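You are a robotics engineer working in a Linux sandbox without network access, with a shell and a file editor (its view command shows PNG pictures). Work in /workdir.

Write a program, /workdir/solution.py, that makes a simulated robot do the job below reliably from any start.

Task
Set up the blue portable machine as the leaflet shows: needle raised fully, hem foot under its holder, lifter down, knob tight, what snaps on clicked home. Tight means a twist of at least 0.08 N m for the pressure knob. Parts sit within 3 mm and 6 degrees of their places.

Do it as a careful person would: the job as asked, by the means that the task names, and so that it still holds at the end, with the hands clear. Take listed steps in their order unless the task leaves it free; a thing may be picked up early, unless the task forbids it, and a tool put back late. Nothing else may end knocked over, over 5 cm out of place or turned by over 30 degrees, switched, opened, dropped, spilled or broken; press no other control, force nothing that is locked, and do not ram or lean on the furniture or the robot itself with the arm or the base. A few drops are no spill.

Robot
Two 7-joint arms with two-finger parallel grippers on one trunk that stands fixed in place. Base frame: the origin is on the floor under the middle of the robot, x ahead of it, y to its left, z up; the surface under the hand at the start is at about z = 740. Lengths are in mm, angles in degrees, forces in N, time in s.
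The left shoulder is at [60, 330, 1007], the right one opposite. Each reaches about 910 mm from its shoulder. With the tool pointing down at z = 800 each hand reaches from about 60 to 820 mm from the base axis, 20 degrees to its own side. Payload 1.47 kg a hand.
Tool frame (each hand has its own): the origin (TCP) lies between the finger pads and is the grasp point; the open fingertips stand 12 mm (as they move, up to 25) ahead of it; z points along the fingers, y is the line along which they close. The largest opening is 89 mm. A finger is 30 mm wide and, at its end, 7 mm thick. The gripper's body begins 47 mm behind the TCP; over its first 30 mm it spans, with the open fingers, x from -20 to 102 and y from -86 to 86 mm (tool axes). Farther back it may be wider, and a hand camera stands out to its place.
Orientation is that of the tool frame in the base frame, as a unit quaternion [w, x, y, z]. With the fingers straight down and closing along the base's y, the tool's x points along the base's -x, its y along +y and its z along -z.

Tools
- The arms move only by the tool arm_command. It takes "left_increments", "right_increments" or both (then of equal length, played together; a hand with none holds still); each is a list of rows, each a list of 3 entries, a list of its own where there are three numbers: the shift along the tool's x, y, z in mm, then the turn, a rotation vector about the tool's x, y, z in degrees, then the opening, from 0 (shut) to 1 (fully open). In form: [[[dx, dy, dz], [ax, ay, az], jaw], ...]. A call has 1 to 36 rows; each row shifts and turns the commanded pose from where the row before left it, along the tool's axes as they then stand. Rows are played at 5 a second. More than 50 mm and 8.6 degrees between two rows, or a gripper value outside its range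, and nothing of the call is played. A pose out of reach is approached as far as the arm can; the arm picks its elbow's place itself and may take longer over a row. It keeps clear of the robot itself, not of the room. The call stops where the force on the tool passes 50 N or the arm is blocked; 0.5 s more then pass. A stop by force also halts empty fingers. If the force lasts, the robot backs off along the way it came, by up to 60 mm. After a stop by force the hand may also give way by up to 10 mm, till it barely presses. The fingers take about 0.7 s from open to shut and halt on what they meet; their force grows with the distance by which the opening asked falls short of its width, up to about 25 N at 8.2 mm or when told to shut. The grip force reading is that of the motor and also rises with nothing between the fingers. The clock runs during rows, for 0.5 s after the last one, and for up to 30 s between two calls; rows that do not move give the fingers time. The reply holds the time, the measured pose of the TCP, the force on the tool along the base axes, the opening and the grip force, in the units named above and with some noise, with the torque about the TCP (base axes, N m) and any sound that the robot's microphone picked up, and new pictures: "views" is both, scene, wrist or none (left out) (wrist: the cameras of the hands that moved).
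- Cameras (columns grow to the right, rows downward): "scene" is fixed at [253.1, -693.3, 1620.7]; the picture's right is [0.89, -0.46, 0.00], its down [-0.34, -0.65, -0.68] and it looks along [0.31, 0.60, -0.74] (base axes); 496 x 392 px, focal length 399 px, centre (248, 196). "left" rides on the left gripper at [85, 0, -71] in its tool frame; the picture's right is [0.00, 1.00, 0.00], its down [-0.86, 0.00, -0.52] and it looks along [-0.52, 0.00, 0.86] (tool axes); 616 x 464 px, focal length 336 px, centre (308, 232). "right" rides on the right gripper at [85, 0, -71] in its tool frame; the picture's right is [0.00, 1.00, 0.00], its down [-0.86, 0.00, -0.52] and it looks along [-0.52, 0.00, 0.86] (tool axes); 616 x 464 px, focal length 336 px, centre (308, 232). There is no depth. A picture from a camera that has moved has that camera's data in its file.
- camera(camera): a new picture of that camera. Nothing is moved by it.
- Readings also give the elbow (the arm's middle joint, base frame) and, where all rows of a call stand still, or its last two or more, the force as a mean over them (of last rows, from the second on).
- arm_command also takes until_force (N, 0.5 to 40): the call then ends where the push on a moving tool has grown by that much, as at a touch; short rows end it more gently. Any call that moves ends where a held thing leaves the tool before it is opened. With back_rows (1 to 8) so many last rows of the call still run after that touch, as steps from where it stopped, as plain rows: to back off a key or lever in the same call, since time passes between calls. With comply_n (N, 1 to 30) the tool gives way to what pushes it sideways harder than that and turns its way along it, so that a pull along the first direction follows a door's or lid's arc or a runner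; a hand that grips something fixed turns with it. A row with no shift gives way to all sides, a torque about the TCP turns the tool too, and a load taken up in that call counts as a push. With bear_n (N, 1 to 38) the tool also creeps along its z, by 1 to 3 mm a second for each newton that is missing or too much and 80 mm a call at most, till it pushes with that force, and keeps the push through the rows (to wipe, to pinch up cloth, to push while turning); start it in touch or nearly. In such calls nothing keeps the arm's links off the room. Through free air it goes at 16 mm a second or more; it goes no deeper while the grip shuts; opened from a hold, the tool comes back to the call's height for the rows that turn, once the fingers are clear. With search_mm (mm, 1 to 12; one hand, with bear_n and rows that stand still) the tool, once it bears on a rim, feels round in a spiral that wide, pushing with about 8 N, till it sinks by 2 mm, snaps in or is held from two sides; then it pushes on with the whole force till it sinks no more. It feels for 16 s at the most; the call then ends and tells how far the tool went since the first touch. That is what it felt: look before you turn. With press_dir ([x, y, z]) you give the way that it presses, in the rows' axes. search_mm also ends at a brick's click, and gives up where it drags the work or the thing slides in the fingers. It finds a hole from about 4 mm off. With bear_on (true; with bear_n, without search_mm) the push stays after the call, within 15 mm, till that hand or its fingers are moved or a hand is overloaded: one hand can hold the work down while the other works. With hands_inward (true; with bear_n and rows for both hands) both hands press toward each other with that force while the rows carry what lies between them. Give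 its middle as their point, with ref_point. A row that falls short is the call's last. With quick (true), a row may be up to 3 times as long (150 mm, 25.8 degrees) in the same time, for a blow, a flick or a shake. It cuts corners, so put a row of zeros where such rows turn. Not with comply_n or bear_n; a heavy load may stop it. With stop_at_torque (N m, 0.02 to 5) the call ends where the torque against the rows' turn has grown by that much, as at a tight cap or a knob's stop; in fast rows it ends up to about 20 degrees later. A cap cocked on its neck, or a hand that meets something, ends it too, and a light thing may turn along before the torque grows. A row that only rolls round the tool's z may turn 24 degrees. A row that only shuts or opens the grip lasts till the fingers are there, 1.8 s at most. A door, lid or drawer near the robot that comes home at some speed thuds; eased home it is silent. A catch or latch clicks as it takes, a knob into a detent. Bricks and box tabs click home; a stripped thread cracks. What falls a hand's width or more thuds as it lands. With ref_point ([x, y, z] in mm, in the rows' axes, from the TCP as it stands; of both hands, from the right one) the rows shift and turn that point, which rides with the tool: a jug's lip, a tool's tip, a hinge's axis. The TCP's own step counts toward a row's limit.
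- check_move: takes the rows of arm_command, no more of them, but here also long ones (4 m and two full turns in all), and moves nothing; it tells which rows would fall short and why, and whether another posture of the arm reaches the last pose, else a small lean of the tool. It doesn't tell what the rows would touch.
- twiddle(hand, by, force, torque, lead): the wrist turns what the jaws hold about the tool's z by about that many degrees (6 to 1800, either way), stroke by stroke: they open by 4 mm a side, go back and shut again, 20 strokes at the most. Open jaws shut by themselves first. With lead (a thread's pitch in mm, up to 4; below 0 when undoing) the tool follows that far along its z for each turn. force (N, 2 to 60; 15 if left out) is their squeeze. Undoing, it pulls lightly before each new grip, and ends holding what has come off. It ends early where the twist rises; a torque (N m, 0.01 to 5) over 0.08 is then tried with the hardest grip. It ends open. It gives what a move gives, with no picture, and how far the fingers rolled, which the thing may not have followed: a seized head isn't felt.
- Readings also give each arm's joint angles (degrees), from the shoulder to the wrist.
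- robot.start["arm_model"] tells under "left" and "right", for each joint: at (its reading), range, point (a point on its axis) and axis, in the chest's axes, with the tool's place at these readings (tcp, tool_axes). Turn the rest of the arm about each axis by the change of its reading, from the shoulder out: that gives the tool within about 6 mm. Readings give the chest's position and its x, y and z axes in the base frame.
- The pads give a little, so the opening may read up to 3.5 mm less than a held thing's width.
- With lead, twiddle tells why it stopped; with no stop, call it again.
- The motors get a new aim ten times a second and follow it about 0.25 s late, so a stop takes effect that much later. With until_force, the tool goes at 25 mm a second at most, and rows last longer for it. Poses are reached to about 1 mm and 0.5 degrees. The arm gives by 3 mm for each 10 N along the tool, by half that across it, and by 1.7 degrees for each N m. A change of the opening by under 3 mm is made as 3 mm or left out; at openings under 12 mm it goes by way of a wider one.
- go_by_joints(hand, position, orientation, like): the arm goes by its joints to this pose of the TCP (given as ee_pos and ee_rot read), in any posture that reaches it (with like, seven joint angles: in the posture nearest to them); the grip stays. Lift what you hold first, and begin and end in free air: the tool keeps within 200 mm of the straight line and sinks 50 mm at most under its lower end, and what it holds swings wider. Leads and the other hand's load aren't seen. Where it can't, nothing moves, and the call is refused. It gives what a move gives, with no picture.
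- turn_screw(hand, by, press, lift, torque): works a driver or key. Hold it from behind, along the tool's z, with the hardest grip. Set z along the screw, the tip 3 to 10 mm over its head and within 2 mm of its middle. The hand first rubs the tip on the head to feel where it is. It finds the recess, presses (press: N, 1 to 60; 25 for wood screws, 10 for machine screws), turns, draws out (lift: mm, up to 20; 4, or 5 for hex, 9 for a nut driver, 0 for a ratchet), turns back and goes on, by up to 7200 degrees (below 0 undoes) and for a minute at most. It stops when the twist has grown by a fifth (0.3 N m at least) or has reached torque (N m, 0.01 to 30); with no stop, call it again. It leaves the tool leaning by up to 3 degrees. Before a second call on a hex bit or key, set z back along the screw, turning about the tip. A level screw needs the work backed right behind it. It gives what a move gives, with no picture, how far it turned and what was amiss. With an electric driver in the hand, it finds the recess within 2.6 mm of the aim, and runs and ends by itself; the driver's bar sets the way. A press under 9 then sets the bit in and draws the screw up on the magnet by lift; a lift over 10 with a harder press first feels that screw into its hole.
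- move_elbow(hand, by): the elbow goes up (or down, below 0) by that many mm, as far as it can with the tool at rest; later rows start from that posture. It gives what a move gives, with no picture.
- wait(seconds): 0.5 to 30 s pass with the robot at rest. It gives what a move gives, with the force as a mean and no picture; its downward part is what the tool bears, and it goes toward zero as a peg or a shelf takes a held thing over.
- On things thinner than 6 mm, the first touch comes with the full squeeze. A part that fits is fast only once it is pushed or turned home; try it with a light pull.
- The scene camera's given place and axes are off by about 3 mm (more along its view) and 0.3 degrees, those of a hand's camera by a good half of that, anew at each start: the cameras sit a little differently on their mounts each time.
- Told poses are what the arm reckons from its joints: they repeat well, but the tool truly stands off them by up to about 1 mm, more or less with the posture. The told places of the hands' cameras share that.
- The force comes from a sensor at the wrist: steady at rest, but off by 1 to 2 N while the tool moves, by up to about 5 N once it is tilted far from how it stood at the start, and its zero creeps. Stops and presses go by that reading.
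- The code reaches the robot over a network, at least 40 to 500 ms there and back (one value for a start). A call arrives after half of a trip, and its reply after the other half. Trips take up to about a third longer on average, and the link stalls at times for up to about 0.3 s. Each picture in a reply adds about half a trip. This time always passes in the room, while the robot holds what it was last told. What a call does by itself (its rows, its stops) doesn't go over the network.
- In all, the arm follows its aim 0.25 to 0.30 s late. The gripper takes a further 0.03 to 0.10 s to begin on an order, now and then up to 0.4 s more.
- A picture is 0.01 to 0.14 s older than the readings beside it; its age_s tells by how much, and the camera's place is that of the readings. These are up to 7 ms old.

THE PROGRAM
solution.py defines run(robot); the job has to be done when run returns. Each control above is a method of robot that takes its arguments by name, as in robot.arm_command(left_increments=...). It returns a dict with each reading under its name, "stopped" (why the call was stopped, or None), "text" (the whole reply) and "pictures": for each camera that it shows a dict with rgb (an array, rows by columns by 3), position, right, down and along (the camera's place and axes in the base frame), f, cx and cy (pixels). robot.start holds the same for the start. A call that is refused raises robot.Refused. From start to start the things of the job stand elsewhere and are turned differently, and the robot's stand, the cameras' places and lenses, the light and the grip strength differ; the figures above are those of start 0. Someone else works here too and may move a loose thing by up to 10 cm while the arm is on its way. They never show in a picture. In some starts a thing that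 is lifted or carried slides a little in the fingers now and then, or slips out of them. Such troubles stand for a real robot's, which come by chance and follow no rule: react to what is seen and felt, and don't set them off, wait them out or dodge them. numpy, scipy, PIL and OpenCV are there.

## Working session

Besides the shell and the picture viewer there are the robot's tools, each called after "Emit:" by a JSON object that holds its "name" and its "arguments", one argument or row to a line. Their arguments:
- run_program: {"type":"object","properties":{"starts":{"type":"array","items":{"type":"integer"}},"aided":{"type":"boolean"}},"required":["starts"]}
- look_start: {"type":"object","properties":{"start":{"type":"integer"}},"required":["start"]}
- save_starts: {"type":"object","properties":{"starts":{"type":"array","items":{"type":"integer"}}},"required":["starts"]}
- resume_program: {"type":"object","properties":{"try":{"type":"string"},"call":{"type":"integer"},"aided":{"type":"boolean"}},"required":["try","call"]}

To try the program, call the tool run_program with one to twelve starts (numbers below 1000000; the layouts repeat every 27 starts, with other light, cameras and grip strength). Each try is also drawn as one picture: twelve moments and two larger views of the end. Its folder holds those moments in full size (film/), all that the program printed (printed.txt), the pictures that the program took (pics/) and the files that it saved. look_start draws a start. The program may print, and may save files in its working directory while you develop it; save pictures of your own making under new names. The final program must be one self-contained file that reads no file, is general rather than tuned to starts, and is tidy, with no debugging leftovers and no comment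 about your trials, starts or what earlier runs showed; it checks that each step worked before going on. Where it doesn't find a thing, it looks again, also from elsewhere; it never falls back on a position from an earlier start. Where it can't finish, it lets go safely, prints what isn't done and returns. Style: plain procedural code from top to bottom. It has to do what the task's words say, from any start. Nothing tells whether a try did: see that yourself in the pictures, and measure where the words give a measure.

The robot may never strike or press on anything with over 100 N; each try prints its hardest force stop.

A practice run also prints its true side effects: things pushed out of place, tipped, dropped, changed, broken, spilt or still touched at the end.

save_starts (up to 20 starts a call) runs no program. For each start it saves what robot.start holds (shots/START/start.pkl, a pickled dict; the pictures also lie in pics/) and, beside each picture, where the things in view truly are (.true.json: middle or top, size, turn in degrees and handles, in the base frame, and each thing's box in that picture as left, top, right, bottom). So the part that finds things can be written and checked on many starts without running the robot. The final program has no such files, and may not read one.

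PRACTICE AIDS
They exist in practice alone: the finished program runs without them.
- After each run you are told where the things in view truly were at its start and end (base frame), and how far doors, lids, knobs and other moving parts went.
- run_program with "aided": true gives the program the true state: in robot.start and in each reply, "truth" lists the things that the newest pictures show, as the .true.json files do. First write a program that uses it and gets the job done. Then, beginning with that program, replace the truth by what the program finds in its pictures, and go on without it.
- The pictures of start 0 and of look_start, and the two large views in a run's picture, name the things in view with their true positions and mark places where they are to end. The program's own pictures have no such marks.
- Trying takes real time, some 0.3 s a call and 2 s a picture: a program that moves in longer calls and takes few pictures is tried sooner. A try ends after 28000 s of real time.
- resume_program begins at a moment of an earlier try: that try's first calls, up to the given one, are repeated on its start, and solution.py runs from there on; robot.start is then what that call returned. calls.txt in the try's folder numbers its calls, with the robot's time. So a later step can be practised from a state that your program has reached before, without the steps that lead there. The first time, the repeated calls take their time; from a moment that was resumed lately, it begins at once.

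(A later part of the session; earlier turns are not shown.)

```bash
cd /workdir && cat src/a_base.py src/e_world.py src/f_camera.py src/g_parts.py; cat dev.py
```

```text
import heapq

import cv2
import numpy as np
from scipy.spatial.transform import Rotation

X, Y, Z = np.eye(3)
HANDS = ('left', 'right')
TABLE = 740.0
CHANCE = np.random.default_rng(0)
S = {}


class Trouble(Exception):
    """A step did not work out; the text says what was seen or felt."""


class Moved(Trouble):
    """The machine may have been shifted and has to be found anew."""


# ---------------------------------------------------------------- poses

def vec(*v):
    return np.array(v, float)


def unit(v):
    return np.asarray(v, float) / np.linalg.norm(v)


def turn(axis, deg):
    return Rotation.from_rotvec(unit(axis) * np.radians(deg)).as_matrix()


def pose(p=(0, 0, 0), R=np.eye(3)):
    T = np.eye(4)
    T[:3, :3], T[:3, 3] = R, p
    return T


def flat(x, y, z, yaw=0.0):
    return pose((x, y, z), turn(Z, yaw))


def inv(T):
    return pose(-T[:3, :3].T @ T[:3, 3], T[:3, :3].T)


def at(T, p):
    return np.asarray(p, float) @ T[:3, :3].T + T[:3, 3]


def shifted(T, d):
    return pose(T[:3, 3] + d, T[:3, :3])


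def swung(T, point, axis, deg):
    R = turn(axis, deg)
    return pose(point - R @ point, R) @ T


def rotvec(R):
    return np.degrees(Rotation.from_matrix(R).as_rotvec())


def nudge(x):
    """A pose from a shift (mm) and a rotation vector (degrees)."""
    return pose(x[:3], Rotation.from_rotvec(np.radians(x[3:6])).as_matrix())


def yaw_of(T):
    return np.degrees(np.arctan2(T[1, 0], T[0, 0]))


def wrap(deg):
    return (deg + 180) % 360 - 180


def aim(heading, lean, roll=180):
    """Tool axes: fingers leaning from straight down toward the heading; roll 180 has the camera on top."""
    return turn(Z, heading) @ turn(Y, -lean) @ np.diag([-1.0, 1.0, -1.0]) @ turn(Z, roll)



# ---------------------------------------------------------------- the machine and the room
# The machine's frame has its origin on the table under the middle of the bobbin pit, x to the back, y to the left.

BED, TOP = 62.0, 237.0
STUD, WINDER = vec(56.4, 3.5, 238.8), vec(50.5, -221, 238.5)
SOCKETS = {'left': vec(56.6, -118.5, 247), 'right': vec(56.6, -172.7, 247)}
WHEEL, LIFTER = vec(55, -285, 186), vec(64, -64, 150)
BODY = [(19, 92.5, -40, 39, 120, TOP), (19, 92.5, -256, 39, 163, TOP), (8, 92.5, -262, -173, 0, 163), (24, 86, -290, -256, 155, 217),
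        (-33, 97, -262, 43, 0, BED), (-37, 101, -270, 102, 0, 12), (-17, 64, -76, -52, 145, 155), (42, 64, -8, 12, 70, 120)]
LEAFLET = pose((182, 0, 0), turn(Y, 35)), (0, 150, 118, 560, 0, 310)

TOP_LINES = np.vstack([line((x, -225, TOP), (x, 15, TOP), 40) for x in (18.8, 92.3)])
STUD_EDGES = arc(STUD, 8.8, 30)
WINDER_EDGES = arc(WINDER, 8.15, 28)
SOCKET_EDGES = {side: np.vstack([arc(p, 9, 30), arc(p, 3, 14)]) for side, p in SOCKETS.items()}
RECESS_EDGES = rectangle(-24.6, 24.6, -36.8, 36.8, BED, 2.5)
RING_EDGES = np.vstack([arc(vec(0, 0, 44.3), r, 44) for r in (20.7, 16.8)])
PLATE_EDGES = np.vstack([rectangle(26.4, 76, -32, 32, BED), rectangle(43.2, 45.2, -3.5, 3.5, BED, 1.2)]
                        + [rectangle(33.8, 61.2, s * 4.7, s * 7.05, BED, 2) for s in (1, -1)])
RAIL_EDGES = np.vstack([line((x, 48, z), (x, 93, z), 16) for x, z in ((54.4, 11.8), (54.4, 15.5), (56.2, 18), (71.8, 18))]
                       + [line((57, 93.9, 18), (71, 93.9, 18), 6), line((-15, 101.4, 11.8), (85, 101.4, 11.8), 30)])
MARKS = np.vstack([TOP_LINES, STUD_EDGES, WINDER_EDGES, *SOCKET_EDGES.values(), RECESS_EDGES, RING_EDGES, PLATE_EDGES, RAIL_EDGES])


def obstacles(but=None):
    """The room as blocks; the table and the trays come first."""
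    M = S['machine']
    if M is None:
        return [block(np.eye(4), 250, 1500, -1500, 1500, 0, 1020), block(np.eye(4), -500, 1500, 560, 900, 0, 2000)]
    blocks = [block(M, -900, 800, -900, 900, -200, 0)] + [block(pose(p), -70, 70, -70, 70, 0, 10) for p in S['trays']]
    room = [(-900, 800, 555, 900, 0, 1500), (400, 800, -900, 900, 0, 1500)]
    studs = [(x - 9, x + 9, y - 9, y + 9, TOP, z) for (x, y, _), z in zip([STUD, WINDER, *SOCKETS.values()], (254, 256, 247, 247))]
    blocks += [block(M, *b) for b in room + BODY + studs] + [block(M @ LEAFLET[0], *LEAFLET[1])]
    things = [(t['kind'], t['T']) for t in S['things'] if t is not but] + [(kind, M @ T) for kind, T in S['fitted'] + S['placed']]
    for kind, T in things:
        blocks += [block(T, *box) for box in PARTS[kind]['boxes']]
    return blocks

# ---------------------------------------------------------------- the hand cameras

MOUNT = pose((85, 0, -70.8), np.array([[0, 1, 0], [-0.856, 0, -0.517], [-0.517, 0, 0.856]]).T)
OPEN_FINGERS = np.vstack([line(np.multiply(a, (1, s, 1)), np.multiply(b, (1, s, 1)), n) for s in (1, -1) for a, b, n in (
    ((-11.2, 44.35, 10.95), (11.2, 44.35, 10.95), 14), ((-14.15, 44.35, 7), (-14.15, 44.35, -22), 20),
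    ((14.72, 52.28, 8.8), (14.72, 52.28, -1.2), 8), ((14.12, 46.85, 12.16), (14.12, 51.78, 12.16), 8),
    ((14.72, 53.2, -8), (14.72, 53.2, -23), 10))])


def veil(pic, corners):
    """Mark the outline of these points as hiding what lies behind."""
    hull = cv2.convexHull(np.clip(project(pic, corners), -9999, 9999).round().astype(np.int32))
    cv2.fillConvexPoly(pic['hidden'], hull, 1)
    cv2.polylines(pic['hidden'], [hull], True, 1, 5)


def corners_of(x0, x1, y0, y1, z0, z1):
    return np.array([(x, y, z) for x in (x0, x1) for y in (y0, y1) for z in (z0, z1)], float)


def colour_cast(pic):
    """How far the camera's tones are off, judged by the wooden table."""
    tones = pic['tone'][::4, ::4].reshape(-1, 3)
    wood = (np.abs(tones[:, 0] - 0.3) < 0.22) & (np.abs(tones[:, 1] + 0.45) < 0.25)
    return np.median(tones[wood], 0) - vec(0.27, -0.37, 0) if wood.mean() > 0.05 else np.zeros(3)


def develop(raw, mount, cast, width):
    """A picture with its camera's true pose, the tool's pose, its tones and a mask of the fingers."""
    axes = Rotation.from_matrix(np.array([raw['right'], raw['down'], raw['along']]).T).as_matrix()
    told = pose(raw['position'], axes)
    rgb = np.ascontiguousarray(raw['rgb'][..., :3], np.uint8)
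    pic = dict(rgb=rgb, soft=cv2.GaussianBlur(rgb.astype(np.float32), (0, 0), 0.7), f=raw['f'],
               centre=vec(raw['cx'], raw['cy']) - 0.5, T=told @ nudge(mount), tool=told @ inv(MOUNT),
               hidden=np.zeros(rgb.shape[:2], np.uint8))
    r, g, b = np.moveaxis(pic['soft'] + 4, -1, 0)
    pic['tone'] = (np.log(np.dstack([r / g, b / g, (r + g + b) / 335])) - cast).astype(np.float32)
    w, tip = width / 2, tip_depth(width)
    for side in (1, -1):
        for y0, y1, z0, z1 in ((w, w + 8, tip - 40, tip), (w + 2, w + 11, tip - 40, tip - 14), (w - 2, w + 60, tip - 62, tip - 38)):
            veil(pic, at(pic['tool'], corners_of(-15.5, 15.5, side * y0, side * y1, z0, z1)))
    return pic


def look(hand):
    play(hand, [np.zeros(6)])
    return develop(S['robot'].camera(camera=hand)['pictures'][hand], S[hand]['mount'], S[hand]['cast'], S[hand]['width'])


def edge_support(pic, models, blur=1.0):
    """For each of many placed models, how much of it lies on edges of the picture (0 to 1)."""
    image = np.log(cv2.GaussianBlur(pic['soft'], (0, 0), blur) + 20)
    uv, along, normal = across(pic, models)
    cross = np.linalg.norm(sample(image, uv + blur * normal) - sample(image, uv - blur * normal), axis=-1)
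    length = np.linalg.norm(sample(image, uv + blur * along) - sample(image, uv - blur * along), axis=-1)
    return np.mean(np.tanh(np.maximum(cross - length, 0) / 0.2) * shows(pic, models[..., :3]), -1)


def mount_error(pic):
    """How the camera truly sits on the hand, from the outline of the open fingers; None if they are not clear."""
    pic = dict(pic, T=MOUNT, hidden=0 * pic['hidden'])

    def fingers(x):
        return placed(MOUNT @ inv(MOUNT @ nudge(x)), OPEN_FINGERS)

    grid = [vec(a, b, c, 0, 0, 0) for a in range(-4, 5) for b in range(-4, 5) for c in range(-6, 7, 2)]
    first = grid[np.argmax(edge_support(pic, np.array([fingers(x) for x in grid]), 1.5))]
    x, share = fit_edges([pic], lambda x: [fingers(x)], [2, 2, 3, 0.17, 0.17, 0.17], start=first)
    return x if share > 0.85 else None



# ---------------------------------------------------------------- what the parts look like
# Each part's frame lies on its underside, turned as the machine's frame when the part is in its place.
# edges: what shows from above; level: the height of the main ones; drums: (radius, from, to) of round bodies;
# patches: points on and around the part with the colours that they may have; size: half length, half width, height;
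# stands: the heights over the table at which the part may stand in its tray.

COLOURS = dict(white=(0.07, -0.13, 0.65, 0.17, 0.17, 0.55), pale=(0.09, -0.15, 0.5, 0.17, 0.19, 0.6),
               grey=(0.05, -0.09, -0.25, 0.13, 0.15, 0.65), dark=(0.08, -0.14, -0.8, 0.22, 0.22, 0.9),
               dim=(0, -0.1, -1.2, 0.8, 0.8, 1.7), metal=(0.08, -0.12, 0.4, 0.25, 0.28, 1.1),
               green=(-0.6, -0.58, -0.5, 0.35, 0.3, 0.8), mint=(-0.36, -0.15, -0.3, 0.28, 0.15, 1.1),
               blue=(-0.27, 0.14, 0.0, 0.24, 0.16, 1.0), wood=(0.3, -0.41, -0.3, 0.16, 0.18, 1.0),
               red=(1.1, -0.1, -0.5, 0.6, 0.4, 1.3), yellow=(0.3, -1.3, -0.3, 0.3, 0.65, 1.3))


def ring(r, z):
    return arc(vec(0, 0, z), r, int(12 + 2.4 * r))


def round_part(rims, drums, patches, tray, stands=(4,)):
    size = np.max(drums, 0)[[0, 0, 2]]
    patches = [(ring(r, z), colour) for r, z, colour in patches] + [(ring(size[0] + 6, 0), tray + ' wood')]
    return dict(edges=np.vstack([ring(*rim) for rim in rims]), level=rims[0][1], drums=drums, patches=patches,
                size=size, boxes=[(-r, r, -r, r, low, high) for r, low, high in drums], stands=stands, yaws=[0])


def flat_part(edges, level, patches, boxes, stands, yaws):
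    return dict(edges=np.vstack(edges), level=level, drums=[], patches=patches,
                size=np.max(boxes, 0)[1::2], boxes=boxes, stands=stands, yaws=yaws)


RIB = -22.9
FOOT_OUTLINE = [(17.6, 7.9), (0, 8.2), (-5.2, 7.9), (-10.1, 6.5), (-12.5, 4.8), (-12.4, 1.4), (-17.6, 1.4), (-17.7, -2.6),
                (-11, -2.8), (-3.4, -3.6), (-1.2, -6.4), (17.6, -6.6)]
PARTS = {
    'case': round_part([(16.15, 13), (12.25, 13)], [(16.15, 0, 13)], [(14, 13, 'dark')], 'mint'),
    'bobbin': round_part([(10.3, 11.5), (2.85, 11.5)], [(10.3, 0, 11.5)], [(6.8, 11.5, 'white'), (0.6, 11.5, 'dim')], 'mint'),
    'knob': round_part([(11, 16), (12.85, 13.8)], [(12.85, 0, 13.8), (11, 0, 16)], [(8, 16, 'metal'), (1, 16, 'metal')], 'mint'),
    'post': round_part([(7.9, 13), (2.55, 74.3)], [(7.9, 10, 13), (2.9, 0, 74)],
                       [(5.5, 13, 'pale'), (0.5, 45, 'pale grey'), (0.5, 73, 'pale')], 'grey', (7,)),
    'felt': round_part([(14.9, 5), (3.3, 5)], [(14.9, 0, 5)], [(10, 5, 'green')], 'grey', (12, 4)),
    'reel': round_part([(15, 42), (4.3, 42)], [(15, 0, 42)], [(12, 42, 'white'), (7, 42, 'white')], 'grey'),
    'cap': round_part([(15.6, 4), (6.9, 14), (3, 14)], [(15.6, 0, 4), (6.9, 0, 14)], [(12, 4, 'dark'), (5, 14, 'dark')], 'grey'),
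    'foot': flat_part(
        [outline([(x, y, 1.2) for x, y in FOOT_OUTLINE], 1.2), line((19, -6.3, 2.6), (19, 7.7, 2.6), 12), rectangle(-3.2, -1.1, -3.3, 3.4, 1.2, 1)], 1.2,
        [(rectangle(2, 15, -3, 6, 2), 'metal'), (line((-5, -1, 2), (-15, -0.5, 2)), 'metal')]
        + [(line(a, b), 'mint wood') for a, b in (((-18, 13, 0), (22, 13, 0)), ((-18, -11, 0), (22, -11, 0)), ((24, -8, 2), (24, 10, 2)))],
        [(-18, 19, -6.6, 8, 0, 5)], (16, 4), range(0, 360, 8)),
    'cover': flat_part(
        [rectangle(-24.3, 24.3, -36.5, 36.5, z) for z in (3, 0)] + [rectangle(-12.6, 12.6, RIB - 2.6, RIB + 2.6, 12, 2)], 3,
        [(rectangle(-19, 19, -12, 31, 3), 'grey'), (rectangle(-20, 20, -33, -14, 3), 'grey')]
        + [(side, 'mint wood') for side in np.array_split(rectangle(-30, 30, -42, 42, 2), 4)],
        [(-24.3, 24.3, -36.5, 36.5, 0, 3), (-12.6, 12.6, RIB - 2.6, RIB + 2.6, 3, 12)], (0,), range(0, 180, 6)),
    'extension': flat_part(
        [line((-64.4, -28.3, 49.3), (64.4, -28.3, 49.3), 36), line((-45.4, 28.3, 49.3), (45.4, 28.3, 49.3), 26)]
        + [line((x, -28.3, 49.3), (x, 9.3, 49.3), 12) for x in (-64.4, 64.4)]
        + [arc(vec(x, 9.3, 49.3), 19, 9, a, a + 90) for x, a in ((45.4, 0), (-45.4, 90))], 49.3,
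        [(rectangle(-55, 55, -20, 18, 50, 8), 'white'), (rectangle(-30, 30, -5, 5, 50, 8), 'white'),
         (rectangle(-80, 80, -44, 44, 25, 8), 'mint wood')],
        [(-65, 65, -28.5, 28.5, 0, 50)], (0,), range(0, 180, 4)),
}
PARTS['post']['held'] = dict(edges=np.vstack([ring(2.55, 74.3), arc(13 * Z, 7.9, 140), arc(13 * Z, 2.5, 20)]), drums=[(2.2, 13, 74)])
ROUND = [kind for kind in PARTS if PARTS[kind]['drums']]

# ---- development only
import time, pickle, traceback, base64
np.set_printoptions(precision=1, suppress=True, linewidth=200)
KEYS = {(359, 157, 1155): 0, (352, 172, 1133): 1, (380, 92, 1154): 2, (392, 246, 1094): 3, (366, 140, 1112): 4, (383, 87, 1076): 5, (373, 118, 1132): 6, (415, 205, 1081): 7, (337, 201, 1166): 8, (340, 195, 1162): 9, (363, 147, 1155): 10, (372, 122, 1126): 11, (361, 152, 1139): 12, (332, 208, 1182): 13, (362, 147, 1136): 14, (444, 336, 1121): 15, (362, 150, 1138): 16, (346, 184, 1172): 17, (370, 128, 1103): 18, (349, 176, 1119): 19}
DEV = dict(n=-1, pic=-1, h='left', log=open('log.txt', 'w'), clock=0, fit=None)
_print = print
def log(*a):
    _print(*a, file=DEV['log'], flush=True)
def print(*a):
    _print(*a); log('!!', *a)
def start_id(robot):
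    p = np.array(robot.start['left_ee_pos'])
    return next((n for k, n in KEYS.items() if np.abs(p - k).max() < 2), None)
_note = note
def note(reply):
    r = _note(reply)
    DEV['n'] += 1; DEV['clock'] = reply['clock']
    extra = [l for l in reply['text'].split('\n') if not l.startswith(('left_', 'right_', 'left joints', 'right joints', 'clock', 'chest', 'It is shown', 'truth', 'stops so far'))]
    h = DEV['h']
    if DEV['n']:
        log('  #%d t%.0f %s' % (DEV['n'], reply['clock'], h[0]), S[h]['T'][:3, 3], 'F', S[h]['force'], 'tz %.2f' % (S[h]['torque'] @ S[h]['T'][:3, 2]), 'w', S[h]['width'], DEV.pop('what', ''), ' | '.join(extra).replace('; the commanded pose is now the measured one', '')[:300])
    return r
_play = play
def play(hand, rows, **o):
    DEV['h'] = hand; DEV['what'] = ' '.join('%s=%s' % (k, v) for k, v in o.items() if k != 'press_dir')
    return _play(hand, rows, **o)
_travel = travel
def travel(hand, goal):
    DEV['h'] = hand; DEV['what'] = 'travel'
    if type(S['robot']).__name__ != 'Spy':
        rb = S['robot']; g = rb.go_by_joints
        class Spy:
            spied = True
            def __getattr__(self, k): return getattr(rb, k)
            def go_by_joints(self, **k):
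                q0 = S[k['hand']]['joints']
                try: r = g(**k)
                except rb.Refused as e:
                    log('   refused', q0.round().tolist(), np.round(k['like']).tolist(), str(e)[:300]); raise
                q = np.array(r[k['hand'] + '_joint angles'])
                if np.abs(q - k['like']).max() > 6: log('   OTHER POSTURE', q0.round().tolist(), np.round(k['like']).tolist(), q.round().tolist())
                return r
        S['robot'] = Spy()
    r = _travel(hand, goal)
    if not r: log('travel refused')
    return r
_look = look
def look(h):
    p = _look(h); DEV['n'] += 1; DEV['pic'] += 1; p['n'] = DEV['pic']
    log('  #%d P%d picture %s w %.1f' % (DEV['n'], p['n'], h, S[h]['width']))
    return p
_fit_edges = fit_edges
def fit_edges(pics, models, *a, **k):
    x, share = _fit_edges(pics, models, *a, **k)
    DEV['fit'] = pics, models(x), share
    DEV['fits'] = DEV.get('fits', [])[-20:] + [DEV['fit']]
    return x, share
def overlay(tag):
    pics, models, share = DEV['fit']
    pic = pics[-1]; uv = project(pic, models[-1][:, :3]); ok = shows(pic, models[-1][:, :3])
    if not ok.any(): ok[:] = True
    r = np.clip(np.ptp(uv[ok], axis=0).max() / 2 + 15, 50, 260); s = 200 / r; o = (uv[ok].max(0) + uv[ok].min(0)) / 2 - r
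    im = cv2.warpAffine(pic['rgb'][:, :, ::-1], np.array([[s, 0, -o[0] * s], [0, s, -o[1] * s]]), (400, 400), flags=cv2.INTER_CUBIC)
    im = np.clip(255 * (im / 255 * 1.1) ** 0.8, 0, 255).astype(np.uint8)
    for p, k in zip(np.clip((uv - o) * s, -999, 999), ok):
        cv2.circle(im, (int(p[0] * 8), int(p[1] * 8)), 7, (0, 255, 0) if k else (0, 0, 255), -1, cv2.LINE_AA, 3)
    cv2.putText(im, '%d %s %.2f' % (pic.get('n', -1), tag, share), (3, 14), 0, 0.5, (0, 255, 255), 1)
    cv2.imwrite('dbg_%03d_%s.jpg' % (pic.get('n', -1), tag), im)
    return share
def six(T):
    return np.r_[T[:3, 3], rotvec(T[:3, :3])]
def wrapped(f, after):
    def g(*a, **k):
        t = time.process_time()
        try: r = f(*a, **k)
        except Trouble as e:
            after(e, time.process_time() - t, *a); raise
        after(r, time.process_time() - t, *a)
        return r
    return g
def bad(r): return isinstance(r, Trouble)
calibrate = wrapped(calibrate, lambda r, t, h: (log('mount', h, S[h]['mount'].tolist()), log('cast', h, S[h]['cast'].tolist())))
find_machine = wrapped(find_machine, lambda r, t: bad(r) or log('machine', [*map(float, S['machine'][:3, 3].round(2)), round(float(yaw_of(S['machine'])), 2)]))
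notice = wrapped(notice, lambda r, t, *a: log('notice %.1fs' % t, ' '.join('%s(%d,%d,%d|%d %.2f%s)' % (v['kind'], *v['T'][:3, 3], yaw_of(v['T']), v['score'], ' ' + (thread_of(v) or '') if v['kind'] in ('bobbin', 'reel') else '') for v in r)))
locate = wrapped(locate, lambda r, t, pics, kind, T: log('locate', kind, six(r[0]), '%.2f' % r[1], overlay('loc') and ''))
find_marks = wrapped(find_marks, lambda r, t, *a: log('marks', r if bad(r) else r[0], '%.2f' % overlay('marks'), 'M', S['machine'][:3, 3], '%.2f' % yaw_of(S['machine'])))
begin_at = wrapped(begin_at, lambda r, t, o, what, *a: log('begin_at', what, '%.1fs' % t, r if bad(r) else (r['hand'], 'cost %d' % r['cost'], 'head %d lean %d' % (np.degrees(np.arctan2(*ahead(r['way'][-1])[1::-1])), np.degrees(np.arccos(np.clip(-r['way'][-1][2, 2], -1, 1)))), S[r['hand']]['joints'].round().tolist())))
_measure_held = measure_held
def measure_held(hand, pic):
    try: return _measure_held(hand, pic)
    finally:
        held = S[hand]['held']
        if held:
            P = pic['tool'] @ inv(held['G']); share = max(f[2] for f in DEV['fits'] if f[0][-1].get('n') == pic['n'])
            DEV['fit'] = [pic], [placed(P, edges_seen(PARTS[held['kind']], P, pic))], share
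            log('held moved', six(held['first'] @ inv(held['G'])), '%.2f' % overlay('held'))
height_over = wrapped(height_over, lambda r, t, *a: log('   height %.1f' % r))
gauge = wrapped(gauge, lambda r, t, h, *a: bad(r) or log('gauged %.1f' % sunk(S[h]['held'])))
press_on = wrapped(press_on, lambda r, t, *a: log('pressed', a[2]))
twist_on = wrapped(twist_on, lambda r, t, *a: log('   twist %.3f' % r))
def best_overlay(tag):
    DEV['fit'] = max([f for f in DEV['fits'] if f[0][-1].get('n') == DEV['pic']] or DEV['fits'], key=lambda f: f[2])
    return overlay(tag)
inspect = wrapped(inspect, lambda r, t, step: log('inspect', r if bad(r) else six(r[1]), '%.2f' % best_overlay('insp')))
foot_offset = wrapped(foot_offset, lambda r, t, *a: log('foot offset', r if bad(r) else six(r)))
note_fitted = wrapped(note_fitted, lambda r, t, step, Q: log('fitted' if not bad(r) else 'NOT FITTED', step['name'], six(Q), 'clicks', S['clicks']))
mark_angle = wrapped(mark_angle, lambda r, t, pic: log('mark', r))
lifter_angle = wrapped(lifter_angle, lambda r, t, pic: log('lifter', r))
_persist = persist
def persist(action, *what):
    log('=====', action.__name__, what[0]['name'] if what else '', 'call', DEV['n'], 't %.0f' % DEV['clock'], 'cpu %.0f' % time.process_time())
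    pickle.dump({k: v for k, v in S.items() if k != 'robot'}, open('state_%04d.pkl' % DEV['n'], 'wb'))
    return _persist(action, *what)
_run = run
def run(robot):
    try: _run(robot)
    except Exception: print(traceback.format_exc())
    log('===== END t %.0f cpu %.0f' % (DEV['clock'], time.process_time()))
def only(robot, names, views=(2, 1, 0)):
    steps = {s['name']: s for s in part_steps()}
    try:
        begin(robot)
        notice(find_machine(), PARTS, S['machine'][:3, 3], 450)
        for k in views: survey(*AROUND[k])
        for name in names:
            try: persist(fit, steps[name]) if name in steps else persist(globals()[name])
            except Trouble as e:
                print('Not done:', name, e); S['placed'] = []
                if any(S[h]['held'] for h in HANDS): break
        for hand in HANDS: park(hand)
    except Exception:
        print(traceback.format_exc())
    _print('\n' * 2000)

def resume(robot, state=None, **jaw):
    S.update(robot=robot, clicks=0, setbacks=0, machine=None, things=[], trays=[], fitted=[], placed=[])
    for hand in HANDS: S[hand] = dict(jaw=WIDEST, held=None, way=None, mount=np.zeros(6), cast=np.zeros(3))
    if state: S.update(pickle.loads(base64.b64decode(state)))
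    note(robot.start)
    for hand in HANDS: S[hand]['jaw'] = jaw.get(hand, S[hand]['width'])
```

```bash
cd /workdir && cat src/k_place.py src/l_controls.py; cat tmp/t9.py tmp/ed.py dv.py
```

```text
# ---------------------------------------------------------------- putting parts in place

def seat_way(step, T):
    """The poses from which the tool looks at a seat, stands over it, and is at it."""
    above = shifted(T, step['rise'] * Z)
    return [shifted(above, step['up'] * Z - step['back'] * ahead(T)), above, T]


def seat_options(step, hand, grip):
    seat, options = S['machine'] @ step['seat'] @ flat(0, step['slide'], 0), []
    straight = bearing(hand, seat[:3, 3]) - yaw_of(seat)
    for yaw in straight + np.arange(-60, 61, 10) if step['free'] else [0]:
        T = seat @ flat(0, 0, 0, yaw) @ grip['G']
        way = seat_way(step, T) + [swung(T, seat[:3, 3], Z, a) for a in step['swings']]
        options.append(dict(hand=hand, way=way, width=grip['width'] + 7, yaw=yaw, cost=0.4 * abs(yaw - straight) * step['free']))
    return options


def line_up(hand, step):
    """Bring the held part near its seat and measure both in one picture; gives the part's pose when it is there."""
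    plan = begin_at(seat_options(step, hand, S[hand]['held']), 'the place of the ' + step['name'], False)
    find_marks(measure_held(hand, look(hand)), step['seat'][:3, 3])
    step.update(plan=plan, grip=S[hand]['held']['grip'], clicks=S['clicks'])
    return S['machine'] @ step['seat'] @ flat(0, step['slide'], 0, plan['yaw'])


def height_over(hand, P):
    """How high the held part is over the pose P."""
    return (here(hand) @ inv(S[hand]['held']['G']))[2, 3] - P[2, 3]


def push_home(hand, T, direction, force):
    """Push along a direction with this force, going no farther beyond T than the arm gives under it."""
    feel(hand, shifted(here(hand), ((T[:3, 3] - here(hand)[:3, 3]) @ direction + 3 + 0.5 * force) * direction), force, step=1.5)


def gauge(hand, step, P):
    """Learn by touch how low the held part hangs, by standing it on the machine's top before its seat P."""
    held, start = S[hand]['held'], here(hand)
    spot = shifted(P, (TOP - step['seat'][2, 3]) * Z - 21 * S['machine'][:3, 0])
    T = spot @ held['G']
    go(hand, shifted(T, (start[2, 3] - T[2, 3]) * Z))
    if feel(hand, shifted(T, -(sunk(held) + 2) * Z), 3, step=2):
        held['G'] = shifted(held['G'], height_over(hand, spot) * Z)
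    go(hand, shifted(spot @ held['G'], step['rise'] * Z), shifted(P @ held['G'], step['rise'] * Z), step=8)


def silent(step):
    """Whether a part that snaps on has not done so yet."""
    return step['snaps'] and S['clicks'] == step['clicks']


def put_on(hand, step):
    """Lower the held part to its seat, feeling for the way in if it lands on a rim; push it home and leave it there."""
    P, held = line_up(hand, step), S[hand]['held']
    go(hand, shifted(P @ held['G'], step['rise'] * Z), rest=1)
    measure_held(hand, look(hand))
    if step['topples'] and (sunk(held) > 2.5 or S['setbacks']):
        gauge(hand, step, P)
    T = P @ held['G']
    go(hand, shifted(T, step['rise'] * Z), step=8)
    if not feel(hand, shifted(T, (step['entry'] + 3) * Z), 6):
        settle(hand, shifted(T, (step['entry'] + 3) * Z))
    S['placed'] = [(step['kind'], step['seat'] @ flat(0, step['slide'], 0))]
    for tries_left in (2, 1, 0):
        feel(hand, shifted(here(hand), (-step['past'] - sunk(held) - height_over(hand, P)) * Z), 6)
        if height_over(hand, P) < step['stuck'] or (step['snaps'] and not silent(step)):
            break
        if not tries_left:
            raise Trouble('the %s does not go in' % step['name'])
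        feel_round(hand)
    for k, force in enumerate(step['push']):
        if not k or silent(step):
            push_home(hand, shifted(T, -sunk(held) * Z), -Z, force)
    if step['topples'] and silent(step):
        raise Trouble('the %s does not click' % step['name'])
    let_go(hand, step['rise'] - height_over(hand, P) + sunk(held))
    go(hand, seat_way(step, T)[0])


def look_at_seat(step):
    """Gives the hand that left a part at its seat, and its picture of that place."""
    hand = step['plan']['hand']
    options = [o for o in seat_options(step, hand, step['grip']) if abs(o['yaw'] - step['plan']['yaw']) < 6]
    begin_at(options, 'the place of the ' + step['name'], False)
    if S[hand]['jaw'] < step['grip']['width']:
        jaws(hand, WIDEST)
    return hand, masked(look(hand), S['machine'], BODY[:int(step['seat'][2, 3] < 100)])


def inspect(step):
    """Look at a part that was left at its seat; gives the hand that did, and the part's pose in the seat's frame."""
    hand, pic = look_at_seat(step)
    kind, seat = step['kind'], S['machine'] @ step['seat']
    spread = (1, 1.5, 2, 1, 1, 0.01 if kind in ROUND else 3)
    guesses = {(0, 0), (0, min(step['stuck'], 11) / 2), (0, min(step['stuck'], 11)), (step['slide'] / 2, 0), (step['slide'], 0)}
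    fits = [fit_part([pic], PARTS[kind], seat @ flat(0, y, z), spread, (6, 4, 2.5, 1.5)) for y, z in guesses]
    Q, share = max(fits, key=lambda fit: fit[1] - 0.02 * abs(fit[0][2, 3] - seat[2, 3]))
    if share < 0.4:
        S['placed'] = []
        raise Trouble('the %s does not show in its place' % step['name'])
    S['placed'] = [(kind, inv(S['machine']) @ Q)]
    return hand, inv(seat) @ Q


def note_fitted(step, D):
    """Accept a part whose pose in its seat's frame is D, if that is near enough."""
    if np.linalg.norm(D[:2, 3]) > 2.5 or abs(D[2, 3]) > 3.5 or (step['kind'] not in ROUND and abs(yaw_of(D)) > 5):
        raise Trouble('the %s is not quite in its place' % step['name'])
    S['fitted'].append((step['kind'], step['seat'] @ flat(D[0, 3], D[1, 3], 0)))
    S['placed'] = []


def press_on(hand, step, force):
    """Press with the fingertips on the part at its seat."""
    gap, height = step['press']
    way = seat_way(step, corner_at(at(S['machine'] @ step['seat'], (0, 0, height - 1)), here(hand)[:3, :3], gap))
    S[hand]['jaw'], S[hand]['way'] = gap, way
    go(hand, way[0], way[1], step=12)
    feel(hand, way[2], 5, step=5)
    push_home(hand, way[2], -Z, force)
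    go(hand, way[1], step=8)
    S[hand]['jaw'] = step['grip']['width'] + 7
    go(hand, seat_way(step, S['machine'] @ step['seat'] @ flat(0, 0, 0, step['plan']['yaw']) @ step['grip']['G'])[0])


def see_home(step):
    """Check a part at its seat, and press on it if it stands high or has not clicked as it should."""
    hand, D = inspect(step)
    for force in (28, 36):
        if step['press'] and (silent(step) or D[2, 3] > 3) and np.linalg.norm(D[:2, 3]) < 4:
            press_on(hand, step, force if step['snaps'] else 10)
            hand, D = inspect(step)
    if silent(step):
        raise Trouble('the %s does not click' % step['name'])
    note_fitted(step, D)


def wrench(hand):
    """Force and torque on the tool, in its own axes."""
    return np.array([S[hand]['force'], S[hand]['torque']]) @ here(hand)[:3, :3]


def twist_on(hand, centre, idle):
    """The twist about the upright through centre that resists a clockwise turn; idle is the wrench of the open hand."""
    force, torque = (wrench(hand) - idle) @ here(hand)[:3, :3].T
    return (torque + np.cross(here(hand)[:3, 3] - centre, force) / 1000)[2]


def tighten(step):
    """Turn the knob on its stud, stroke by stroke, till two strokes in a row find it tight."""
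    hand, D = inspect(step)
    half, width = step['swings'][0], step['grip']['width']
    P = S['machine'] @ step['seat'] @ flat(0, 0, 0, step['plan']['yaw'])
    middle, centre, high = P @ step['grip']['G'], P[:3, 3], np.clip(D[2, 3], 2, 8)
    way, angle, tight = seat_way(step, middle), 0, 0

    def arc_to(end):
        return [shifted(swung(middle, centre, Z, a), high * Z) for a in np.linspace(angle, end, int(abs(end - angle) / 8) + 2)[1:]]

    S[hand]['jaw'] = width + 8
    go(hand, way[1], step=12)
    if feel(hand, shifted(middle, high * Z), 6):
        raise Trouble('the fingers met something on their way to the knob')
    for _ in range(45):
        go(hand, *arc_to(half), degrees=8.5, rest=2)
        angle, idle = half, wrench(hand)
        if abs(jaws(hand, 0) - width) > 4:
            raise Trouble('the knob is not between the fingers')
        held_back = glide(hand, *arc_to(-half), degrees=8.5, stop_at_torque=0.13)['stopped']
        for _ in range(5 if held_back else 0):
            glide(hand, swung(here(hand), centre, Z, -2), rest=3)
            if twist_on(hand, centre, idle) > 0.15:
                break
        tight = tight + 1 if held_back and twist_on(hand, centre, idle) > 0.12 else 0
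        angle = wrap(yaw_of(here(hand) @ inv(middle)))
        high = max(2, high - (half - angle) / 450)
        jaws(hand, width + 8)
        if tight == 2:
            break
    lift(hand, step['rise'] - high, step=8)
    go(hand, way[1], way[0])
    if tight < 2:
        raise Trouble('the knob does not get tight')
    note_fitted(step, inspect(step)[1])


def push_along(step):
    """Push the extension along its rail with the side of the left fingers till it is flush with the bed."""
    _, D = inspect(step)
    for force in (5, 8):
        if D[1, 3] < 1.5:
            break
        M, options = S['machine'], []
        side, left = at(M @ step['seat'], (10, 28.5, 16)), M[:3, 1]
        for lean in (0, 15, 30):
            for tilt in (20, 30, 40):
                T = corner_at(side, M[:3, :3] @ turn(X, -tilt) @ aim(0, lean), 0)
                clear = shifted(T, (D[1, 3] + 20) * left)
                options.append(dict(hand='left', way=[shifted(clear, 70 * Z), clear], T=T, width=0, cost=lean + abs(tilt - 30)))
        plan = begin_at(options, 'the side of the extension', False)
        jaws('left', 0)
        go('left', plan['way'][1], step=12)
        feel('left', plan['T'], force, step=2)
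        go('left', *plan['way'][::-1], step=12)
        _, D = inspect(step)
    note_fitted(step, D)


def slide_to(hand, T):
    """Go gently to T; at a touch, come back a little and get into line with it."""
    forward = S['machine'][:3, 0]
    if feel(hand, T, 3, step=1.5):
        short = (T[:3, 3] - here(hand)[:3, 3]) @ forward
        T = shifted(T, -(short + 0.7) * forward)
        glide(hand, T, rest=1)
    settle(hand, T)


def reach_under(hand, T):
    """Slide the fingers along the needle plate to T, under the machine's head."""
    forward = S['machine'][:3, 0]
    go(hand, shifted(T, -12 * forward), step=8, rest=1)
    settle(hand, shifted(T, -12 * forward))
    slide_to(hand, T)
    if (T[:3, 3] - here(hand)[:3, 3]) @ forward > 3.5:
        raise Trouble('something is in the way under the holder')


def leave_foot(hand, step):
    jaws(hand, step['grip']['width'] + 4)
    S[hand]['held'] = None
    T, forward, way = here(hand), S['machine'][:3, 0], S[hand]['way']
    go(hand, shifted(T, 3 * Z - 3 * forward), shifted(T, 4 * Z - 15 * forward), way[1], step=5)
    go(hand, way[0])


def before_holder(hand, step, G):
    """Go to where the tool waits before the holder."""
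    seat = S['machine'] @ step['seat']
    S[hand]['way'] = [here(hand), shifted(seat @ G, 7 * Z - 32 * seat[:3, 0])]
    go(hand, S[hand]['way'][1], rest=1)


def slip_under(hand, step):
    """Slide the foot under its holder, toe to the front and heel raised so that the fingers clear the thumb screw, and leave it there."""
    line_up(hand, step)
    held = S[hand]['held']
    before_holder(hand, step, held['G'])
    find_marks(measure_held(hand, look(hand)), step['seat'][:3, 3])
    reach_under(hand, S['machine'] @ step['seat'] @ pose((-0.8, 0, 2.4), turn(Y, -7)) @ held['G'])
    S['placed'] = [('foot', step['seat'])]
    leave_foot(hand, step)


def slots_bare(pic):
    """Whether both feed slots show dark all along, as they do when no foot lies on them."""
    def shade(y):
        return sample(pic['tone'], project(pic, at(S['machine'], line((34, y, BED), (61, y, BED), 27)[:, :3])))[:, 2]

    return all(np.mean(np.min([shade(s * y) for y in (5.4, 5.9, 6.4)], 0) < shade(s * 12.5) - 0.5) > 0.8 for s in (1, -1))


def foot_offset(pic, seat):
    """The foot's pose in its seat's frame. It mirrors its surroundings, so its whole outline is sought on a grid."""
    shifts = np.array([(x, y, 0) for x in np.arange(-14, 10.1, 0.5) for y in np.arange(-7, 7.1, 0.5)])
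    moves, found = np.c_[shifts @ seat[:3, :3].T, 0 * shifts][:, None], []
    for yaw in range(-24, 25, 2):
        support = edge_support(pic, placed(seat @ flat(0, 0, 0, yaw), PARTS['foot']['edges']) + moves, 0.7)
        score = support - np.minimum(np.abs(shifts) @ (0.015, 0.005, 0) + 0.012 * abs(yaw), 0.17)
        found.append((score.max(), support[score.argmax()], flat(*shifts[score.argmax()], yaw)))
    _, support, D = max(found, key=lambda f: f[0])
    if support < 0.3 or slots_bare(pic):
        S['placed'] = []
        raise Trouble('the foot does not show in its place')
    return D


def set_straight(step):
    """Check the foot under its holder; while it lies off, pinch it where it lies and slide it to its place."""
    width = step['grip']['width']
    G = hold(width, 1.2, 76, 2)['G']
    for tries_left in (3, 2, 1, 0):
        hand, pic = look_at_seat(step)
        find_marks(masked(pic, S['machine'] @ step['seat'], [(-24, 24, -11, 11, 0, 5)]), step['seat'][:3, 3], 0.25)
        D = foot_offset(pic, S['machine'] @ step['seat'])
        if np.all(np.abs([D[0, 3], D[1, 3], yaw_of(D)]) < ((2.1, 1.3, 4.5) if tries_left else (2.6, 1.8, 5))):
            return note_fitted(step, D)
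        if tries_left:
            S[hand]['jaw'] = width + 6 + 2 * abs(D[1, 3])
            before_holder(hand, step, G)
            seat = S['machine'] @ step['seat']
            reach_under(hand, seat @ flat(min(D[0, 3], -0.8), 0, 0) @ G)
            if abs(jaws(hand, 0) - width) < 3:
                slide_to(hand, seat @ flat(-0.8 - np.clip(D[0, 3], 0, 8), 0, 0) @ G)
            leave_foot(hand, step)
    raise Trouble('the foot is not quite in its place')




# ---------------------------------------------------------------- the wheel and the lifter

def mark_angle(pic):
    """The way that the red mark on the wheel's face points, from the back over the top, in degrees."""
    grid = np.array([(x, 0, z) for x in np.arange(-23, 23, 0.25) for z in np.arange(-23, 23, 0.25) if x * x + z * z < 23 ** 2])
    points = at(S['machine'], WHEEL - 5 * Y + grid)
    red = grid[(sample(pic['tone'], project(pic, points))[:, 0] > 0.6) & shows(pic, points)]
    if not 100 < len(red) < 1200:
        raise Trouble('the red mark of the wheel does not show')
    along = np.linalg.svd(red - red.mean(0), full_matrices=False)[2][0]
    x, _, z = along * np.sign(along @ red.mean(0))
    return np.degrees(np.arctan2(z, x))


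def wheel_pose(lean, back=0):
    """The tool's pose with its fingers around the wheel and its camera before the wheel's face."""
    R = S['machine'][:3, :3] @ aim(0, lean, -90)
    return pose(at(S['machine'], WHEEL) - R[:, 2] * (13 + back), R)


def raise_needle():
    """Turn the wheel stroke by stroke, its top toward the front, till its red mark is on top."""
    hand, stroke = 'right', 35
    options = [dict(hand=hand, way=[wheel_pose(lean, 55), wheel_pose(lean), wheel_pose(lean + stroke)], width=WIDEST, cost=0, lean=lean)
               for lean in range(-10, 66, 5)]
    first = lean = begin_at(options, 'the wheel', False)['lean']
    jaws(hand, WIDEST)
    find_marks(look(hand), WINDER)
    go(hand, wheel_pose(lean), step=10, rest=1)

    def roll_to(end):
        go(hand, *[wheel_pose(a) for a in np.linspace(lean, end, int(abs(end - lean) / 5) + 2)[1:]], rest=1)
        return end

    for _ in range(10):
        todo = (90 - mark_angle(look(hand)) + 90) % 360 - 90
        if abs(todo) < 3:
            break
        if not first - 8 < lean + todo < first + stroke + 4:
            lean = roll_to(first if todo > 0 else first + stroke)
        if not 50 < jaws(hand, 0) < 62:
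            jaws(hand, WIDEST)
            break
        lean = roll_to(np.clip(lean + todo, first - 8, first + stroke + 4))
        jaws(hand, WIDEST)
    go(hand, wheel_pose(lean, 55), step=10)
    if abs(todo) >= 3:
        raise Trouble('the red mark of the wheel does not come to the top')


def paddle_at(angle):
    """The pose, in the room, of the lifter when it is turned down by this angle."""
    return S['machine'] @ pose(LIFTER, turn(Y, -angle))


def lifter_angle(pic):
    points = np.array([(x, y, 3.5) for x in np.arange(-78, -57, 3) for y in np.arange(-8, 9, 4)])
    angles = np.arange(-10, 71, 2)
    red = np.array([coloured(pic, at(paddle_at(a), points), 'red') for a in angles])
    if red.max() < 0.4:
        raise Trouble('the lifter does not show')
    return angles[red > red.max() - 0.1].mean()


def lower_lifter():
    """Press the lifter's paddle down along its arc with the shut fingers."""
    options = []
    for hand in HANDS:
        for lean in (84, 88, 92):
            way = [corner_at(at(paddle_at(a), (-60, 0, 3)), S['machine'][:3, :3] @ aim(0, lean), 0) for a in (-8, 20, 48)]
            options.append(dict(hand=hand, way=[shifted(way[0], -70 * ahead(way[0]))] + way, width=0, cost=abs(lean - 88)))
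    plan = begin_at(options, 'the lifter', False)
    hand, R = plan['hand'], plan['way'][0][:3, :3]
    jaws(hand, 0)
    go(hand, plan['way'][1], step=10)
    for angle in range(0, 49, 8):
        T = corner_at(at(paddle_at(angle), (-60, 0, 3)), R, 0)
        if feel(hand, T, 15):
            break
    blocked = angle < 48 or np.linalg.norm(here(hand)[:3, 3] - T[:3, 3]) > 5
    go(hand, shifted(here(hand), 4 * Z - 6 * ahead(here(hand))), shifted(here(hand), 10 * Z - 40 * ahead(here(hand))), plan['way'][0], step=10)
    jaws(hand, WIDEST)
    if blocked or lifter_angle(look(hand)) < 35:
        raise Trouble('the lifter does not go all the way down')
exec(open('tmp/footpics.py').read())
S.update(pickle.load(open(sorted(glob.glob('runs/033_start9/state*'))[-1],'rb')))
ims=[]
P=flat(580,147,740,-1)
for k in (19,21):
    p=in_the_open(pic('33.9',k)); im=show(p,[placed(P,PARTS['cover']['edges'])],r=None,s=1,text=k); im[p['hidden']>0]//=2; ims.append(im)
    print([round(coloured(p,at(P,q[:,:3]),c),2) for q,c in PARTS['cover']['patches']],[round(shows(p,at(P,q[:,:3])).mean(),2) for q,c in PARTS['cover']['patches']])
sheet(ims,2)
import re,sys
def sub(f,a,b,n=1):
    p='/workdir/src/'+f if not f.startswith('/') else f; s=open(p).read()
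    assert s.count(a)>=1,(f,a)
    assert n!=1 or s.count(a)==1,(f,a,s.count(a))
    open(p,'w').write(s.replace(a,b))
def func(f,name,new):
    """replace a whole top-level function"""
    p='/workdir/src/'+f; s=open(p).read()
    m=re.search(r'^def %s\(.*?(?=^\S|\Z)'%name,s,re.S|re.M)
    assert m,(f,name)
    tail=re.search(r'\n*\Z',m.group(0)).group(0)
    open(p,'w').write(s[:m.start()]+(new.strip('\n')+tail if new.strip() else '')+s[m.end():])
"""offline helpers"""
import json,glob,pickle,os,sys
import numpy as np,cv2
from geo import tile
def source(names=None):
    fs=sorted(glob.glob('/workdir/src/[a-y]_*.py'))
    return ''.join(open(f).read() for f in fs)
exec(compile(source(),'src','exec'))
def raw(f):
    f=f.replace('.png','').replace('.json','')
    d=json.load(open(f+'.json'));d['rgb']=cv2.imread(f+'.png')[:,:,::-1].copy();return d
def rawn(run,n,h='*'):
    return raw(glob.glob(f'/workdir/runs/{run:03d}_*/pics/{n:03d}_{h}.png')[0])
def simple(d,x=np.zeros(6)):
    u,s,vt=np.linalg.svd(np.array([d['right'],d['down'],d['along']]).T)
    return dict(rgb=d['rgb'],T=pose(d['position'],u@vt)@nudge(x),f=d['f'],centre=vec(d['cx']-.5,d['cy']-.5),soft=cv2.GaussianBlur(d['rgb'].astype(np.float32),(0,0),0.7),hidden=np.zeros(d['rgb'].shape[:2],np.uint8))
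def show(pic,models=(),ctr=None,r=50,s=6,gain=1.2,text=None):
    if isinstance(models,np.ndarray): models=[models]
    uvs=[project(pic,m[...,:3].reshape(-1,3)) for m in models]
    if r is None:
        o=np.zeros(2);size=(int(616*s),int(464*s))
    else:
        if ctr is None: ctr=(uvs[0].max(0)+uvs[0].min(0))/2
        o=np.round(ctr)-r;size=(int(2*r*s),int(2*r*s))
    im=cv2.warpAffine(pic['rgb'][:,:,::-1],np.array([[s,0,-o[0]*s],[0,s,-o[1]*s]],float),size,flags=cv2.INTER_CUBIC)
    im=np.clip(255*(im/255.*gain)**0.8,0,255).astype(np.uint8)
    for uv,col in zip(uvs,[(0,255,0),(255,0,255),(0,255,255),(255,255,0),(0,0,255)]*9):
        for p in np.clip((uv-o)*s,-9999,9999): cv2.circle(im,(int(round(p[0]*8)),int(round(p[1]*8))),8,col,-1,cv2.LINE_AA,3)
    if text: cv2.putText(im,str(text),(3,14),0,0.5,(0,255,255),1)
    return im
np.set_printoptions(precision=2,suppress=True,linewidth=160)
def rdir(run):
    if isinstance(run,str) and '.' in run: a,b=run.split('.'); return '/workdir/runs/%03d_start%d'%(int(a),int(b))
    return glob.glob('/workdir/runs/%03d_*'%int(run))[0]
def picfiles(run): return sorted([f for f in glob.glob(rdir(run)+'/pics/*.png') if not os.path.basename(f).startswith('000_')],key=lambda f:int(os.path.basename(f).split('_')[0]))
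def printed(run): return open(rdir(run)+("/log.txt" if os.path.exists(rdir(run)+"/log.txt") else "/printed.txt")).read()
def mounts(run):
    import re
    return {h:np.array(eval(v)) for h,v in re.findall(r'mount (\w+) (\[.*\])',printed(run))}
def pic(run,k):
    """k-th picture of a run, developed as the program would"""
    import re
    f=picfiles(run)[k];h='left' if 'left' in os.path.basename(f) else 'right'
    w=[float(v) for v in re.findall(r'picture \w+ w (\S+)',printed(run))]
    p=develop(raw(f),mounts(run).get(h,np.zeros(6)),cast(run,h),w[k] if k<len(w) else 88.7);p['hand']=h;p['width']=w[k] if k<len(w) else 88.7
    return p

def truthof(run,k=None):
    """all things seen (latest) up to picture k"""
    T={}
    for f in sorted(glob.glob(rdir(run)+'/truth_*.json'),key=lambda f:int(f.split('_')[-1][:-5])):
        for t in json.load(open(f)):
            if not any(np.allclose(t['centre'],u['centre'],atol=2) for u in T.get(t['name'],[])): T.setdefault(t['name'],[]).append(t)
    return T
def machine_truth(run):
    import re
    return flat(*eval(re.search(r'machine (\[.*\])',printed(run)).group(1)))

import functools
@functools.lru_cache(None)
def cast(run,h):
    import re
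    m=re.search(r'cast %s (\[.*\])'%h,printed(run))
    if m: return np.array(eval(m.group(1)))
    f=[f for f in picfiles(run) if h in os.path.basename(f)][0]
    return colour_cast(develop(raw(f),np.zeros(6),np.zeros(3),88.7))
NAMES={'bobbin case':'case','wound bobbin':'bobbin','unwound bobbin':'bobbin','pressure knob':'knob','spool post':'post','spool felt':'felt','cotton reel':'reel','spool cap':'cap','rolled hem foot':'foot','hook cover':'cover','bed extension':'extension'}
```

```bash
cd /workdir && ls; ls runs 2>/dev/null | tail -3; grep -n "leant" -r $(ls -d */033* 2>/dev/null) --include=log.txt | cut -c1-420 | head -20; cat lg.py
```

```text
aik.py
aik_body.py
build.py
calib.py
chk.py
dev.py
dv.py
e1.py
e2.py
e3.py
fing.py
fitl.py
g4.py
geo.py
kin.py
lay.py
lg.py
lib0.py
mm.py
mont.py
mont2.py
mt.py
pics
pl.py
rs.py
runs
shots
sm.py
solution.py
src
start0
t1.py
tmp
x1.py
x2.py
x3.py
x4.py
x5.py
x6.py
x7.py
x8.py
xlib.py
033_start5
033_start8
033_start9
runs/033_start17/log.txt:1039:  #768 t1156 l [467.9 385.3 795.7] F [ 0.3 -0.2  0.2] tz 0.02 w 22.8  the left forearm leant on something, up to 22 N
runs/033_start17/log.txt:1040:  #769 t1157 l [467.7 385.2 795.6] F [ 0.3 -0.2  0.3] tz 0.02 w 22.8  the left forearm leant on something, up to 20 N
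runs/033_start17/log.txt:1043:  #771 t1158 l [469.1 385.  797. ] F [ 0.2 -0.2  0.2] tz 0.03 w 22.8  the left forearm leant on something, up to 26 N
runs/033_start17/log.txt:1044:  #772 t1160 l [467.6 384.8 793.8] F [ 0.1 -0.3  0.2] tz 0.02 w 22.8 until_force=6 the left forearm leant on something, up to 51 N | hardest press of base, trunk or arm so far: 51 N | stopped in row 3 (left hand): the arm was blocked (forearm on something outside)
runs/033_start17/log.txt:1065:  #786 t1184 l [464.2 383.3 780.8] F [ 0.2 -0.2  0.2] tz 0.02 w 23.5 until_force=6 the left forearm leant on something, up to 59 N | hardest press of base, trunk or arm so far: 59 N | stopped in row 4 (left hand): the arm was blocked (forearm on something outside)
"""python3 lg.py 16.12 [from to]  - short log; with a range of calls, the full lines"""
import sys,re
a,b=sys.argv[1].split('.');L=open('runs/%03d_start%s/log.txt'%(int(a),b)).read().split('\n')
lo,hi=(int(sys.argv[2]),int(sys.argv[3])) if len(sys.argv)>3 else (None,None)
n=0
for l in L:
    m=re.match(r'  #(\d+)',l)
    if m: n=int(m.group(1))
    l=l.replace('; the commanded pose now lies on the row\'s line, as far along as the tool got','').replace('the force on the tool changed by as much as was asked','touch')
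    l=re.sub(r'(\d)\.0\b',r'\1',re.sub(r' +',' ',l)).replace('[ ','[').replace(' ]',']')
    if lo is not None:
        if lo<=n<=hi: print(l[:230])
    elif l.startswith(('mount','cast')) or 'a place to look from' in l: pass
    elif not m or re.search('heard|blocked|leant|passed|left the|short|slid',l): print(l[:170] if m else '%d %s'%(n,l[:150]))
```

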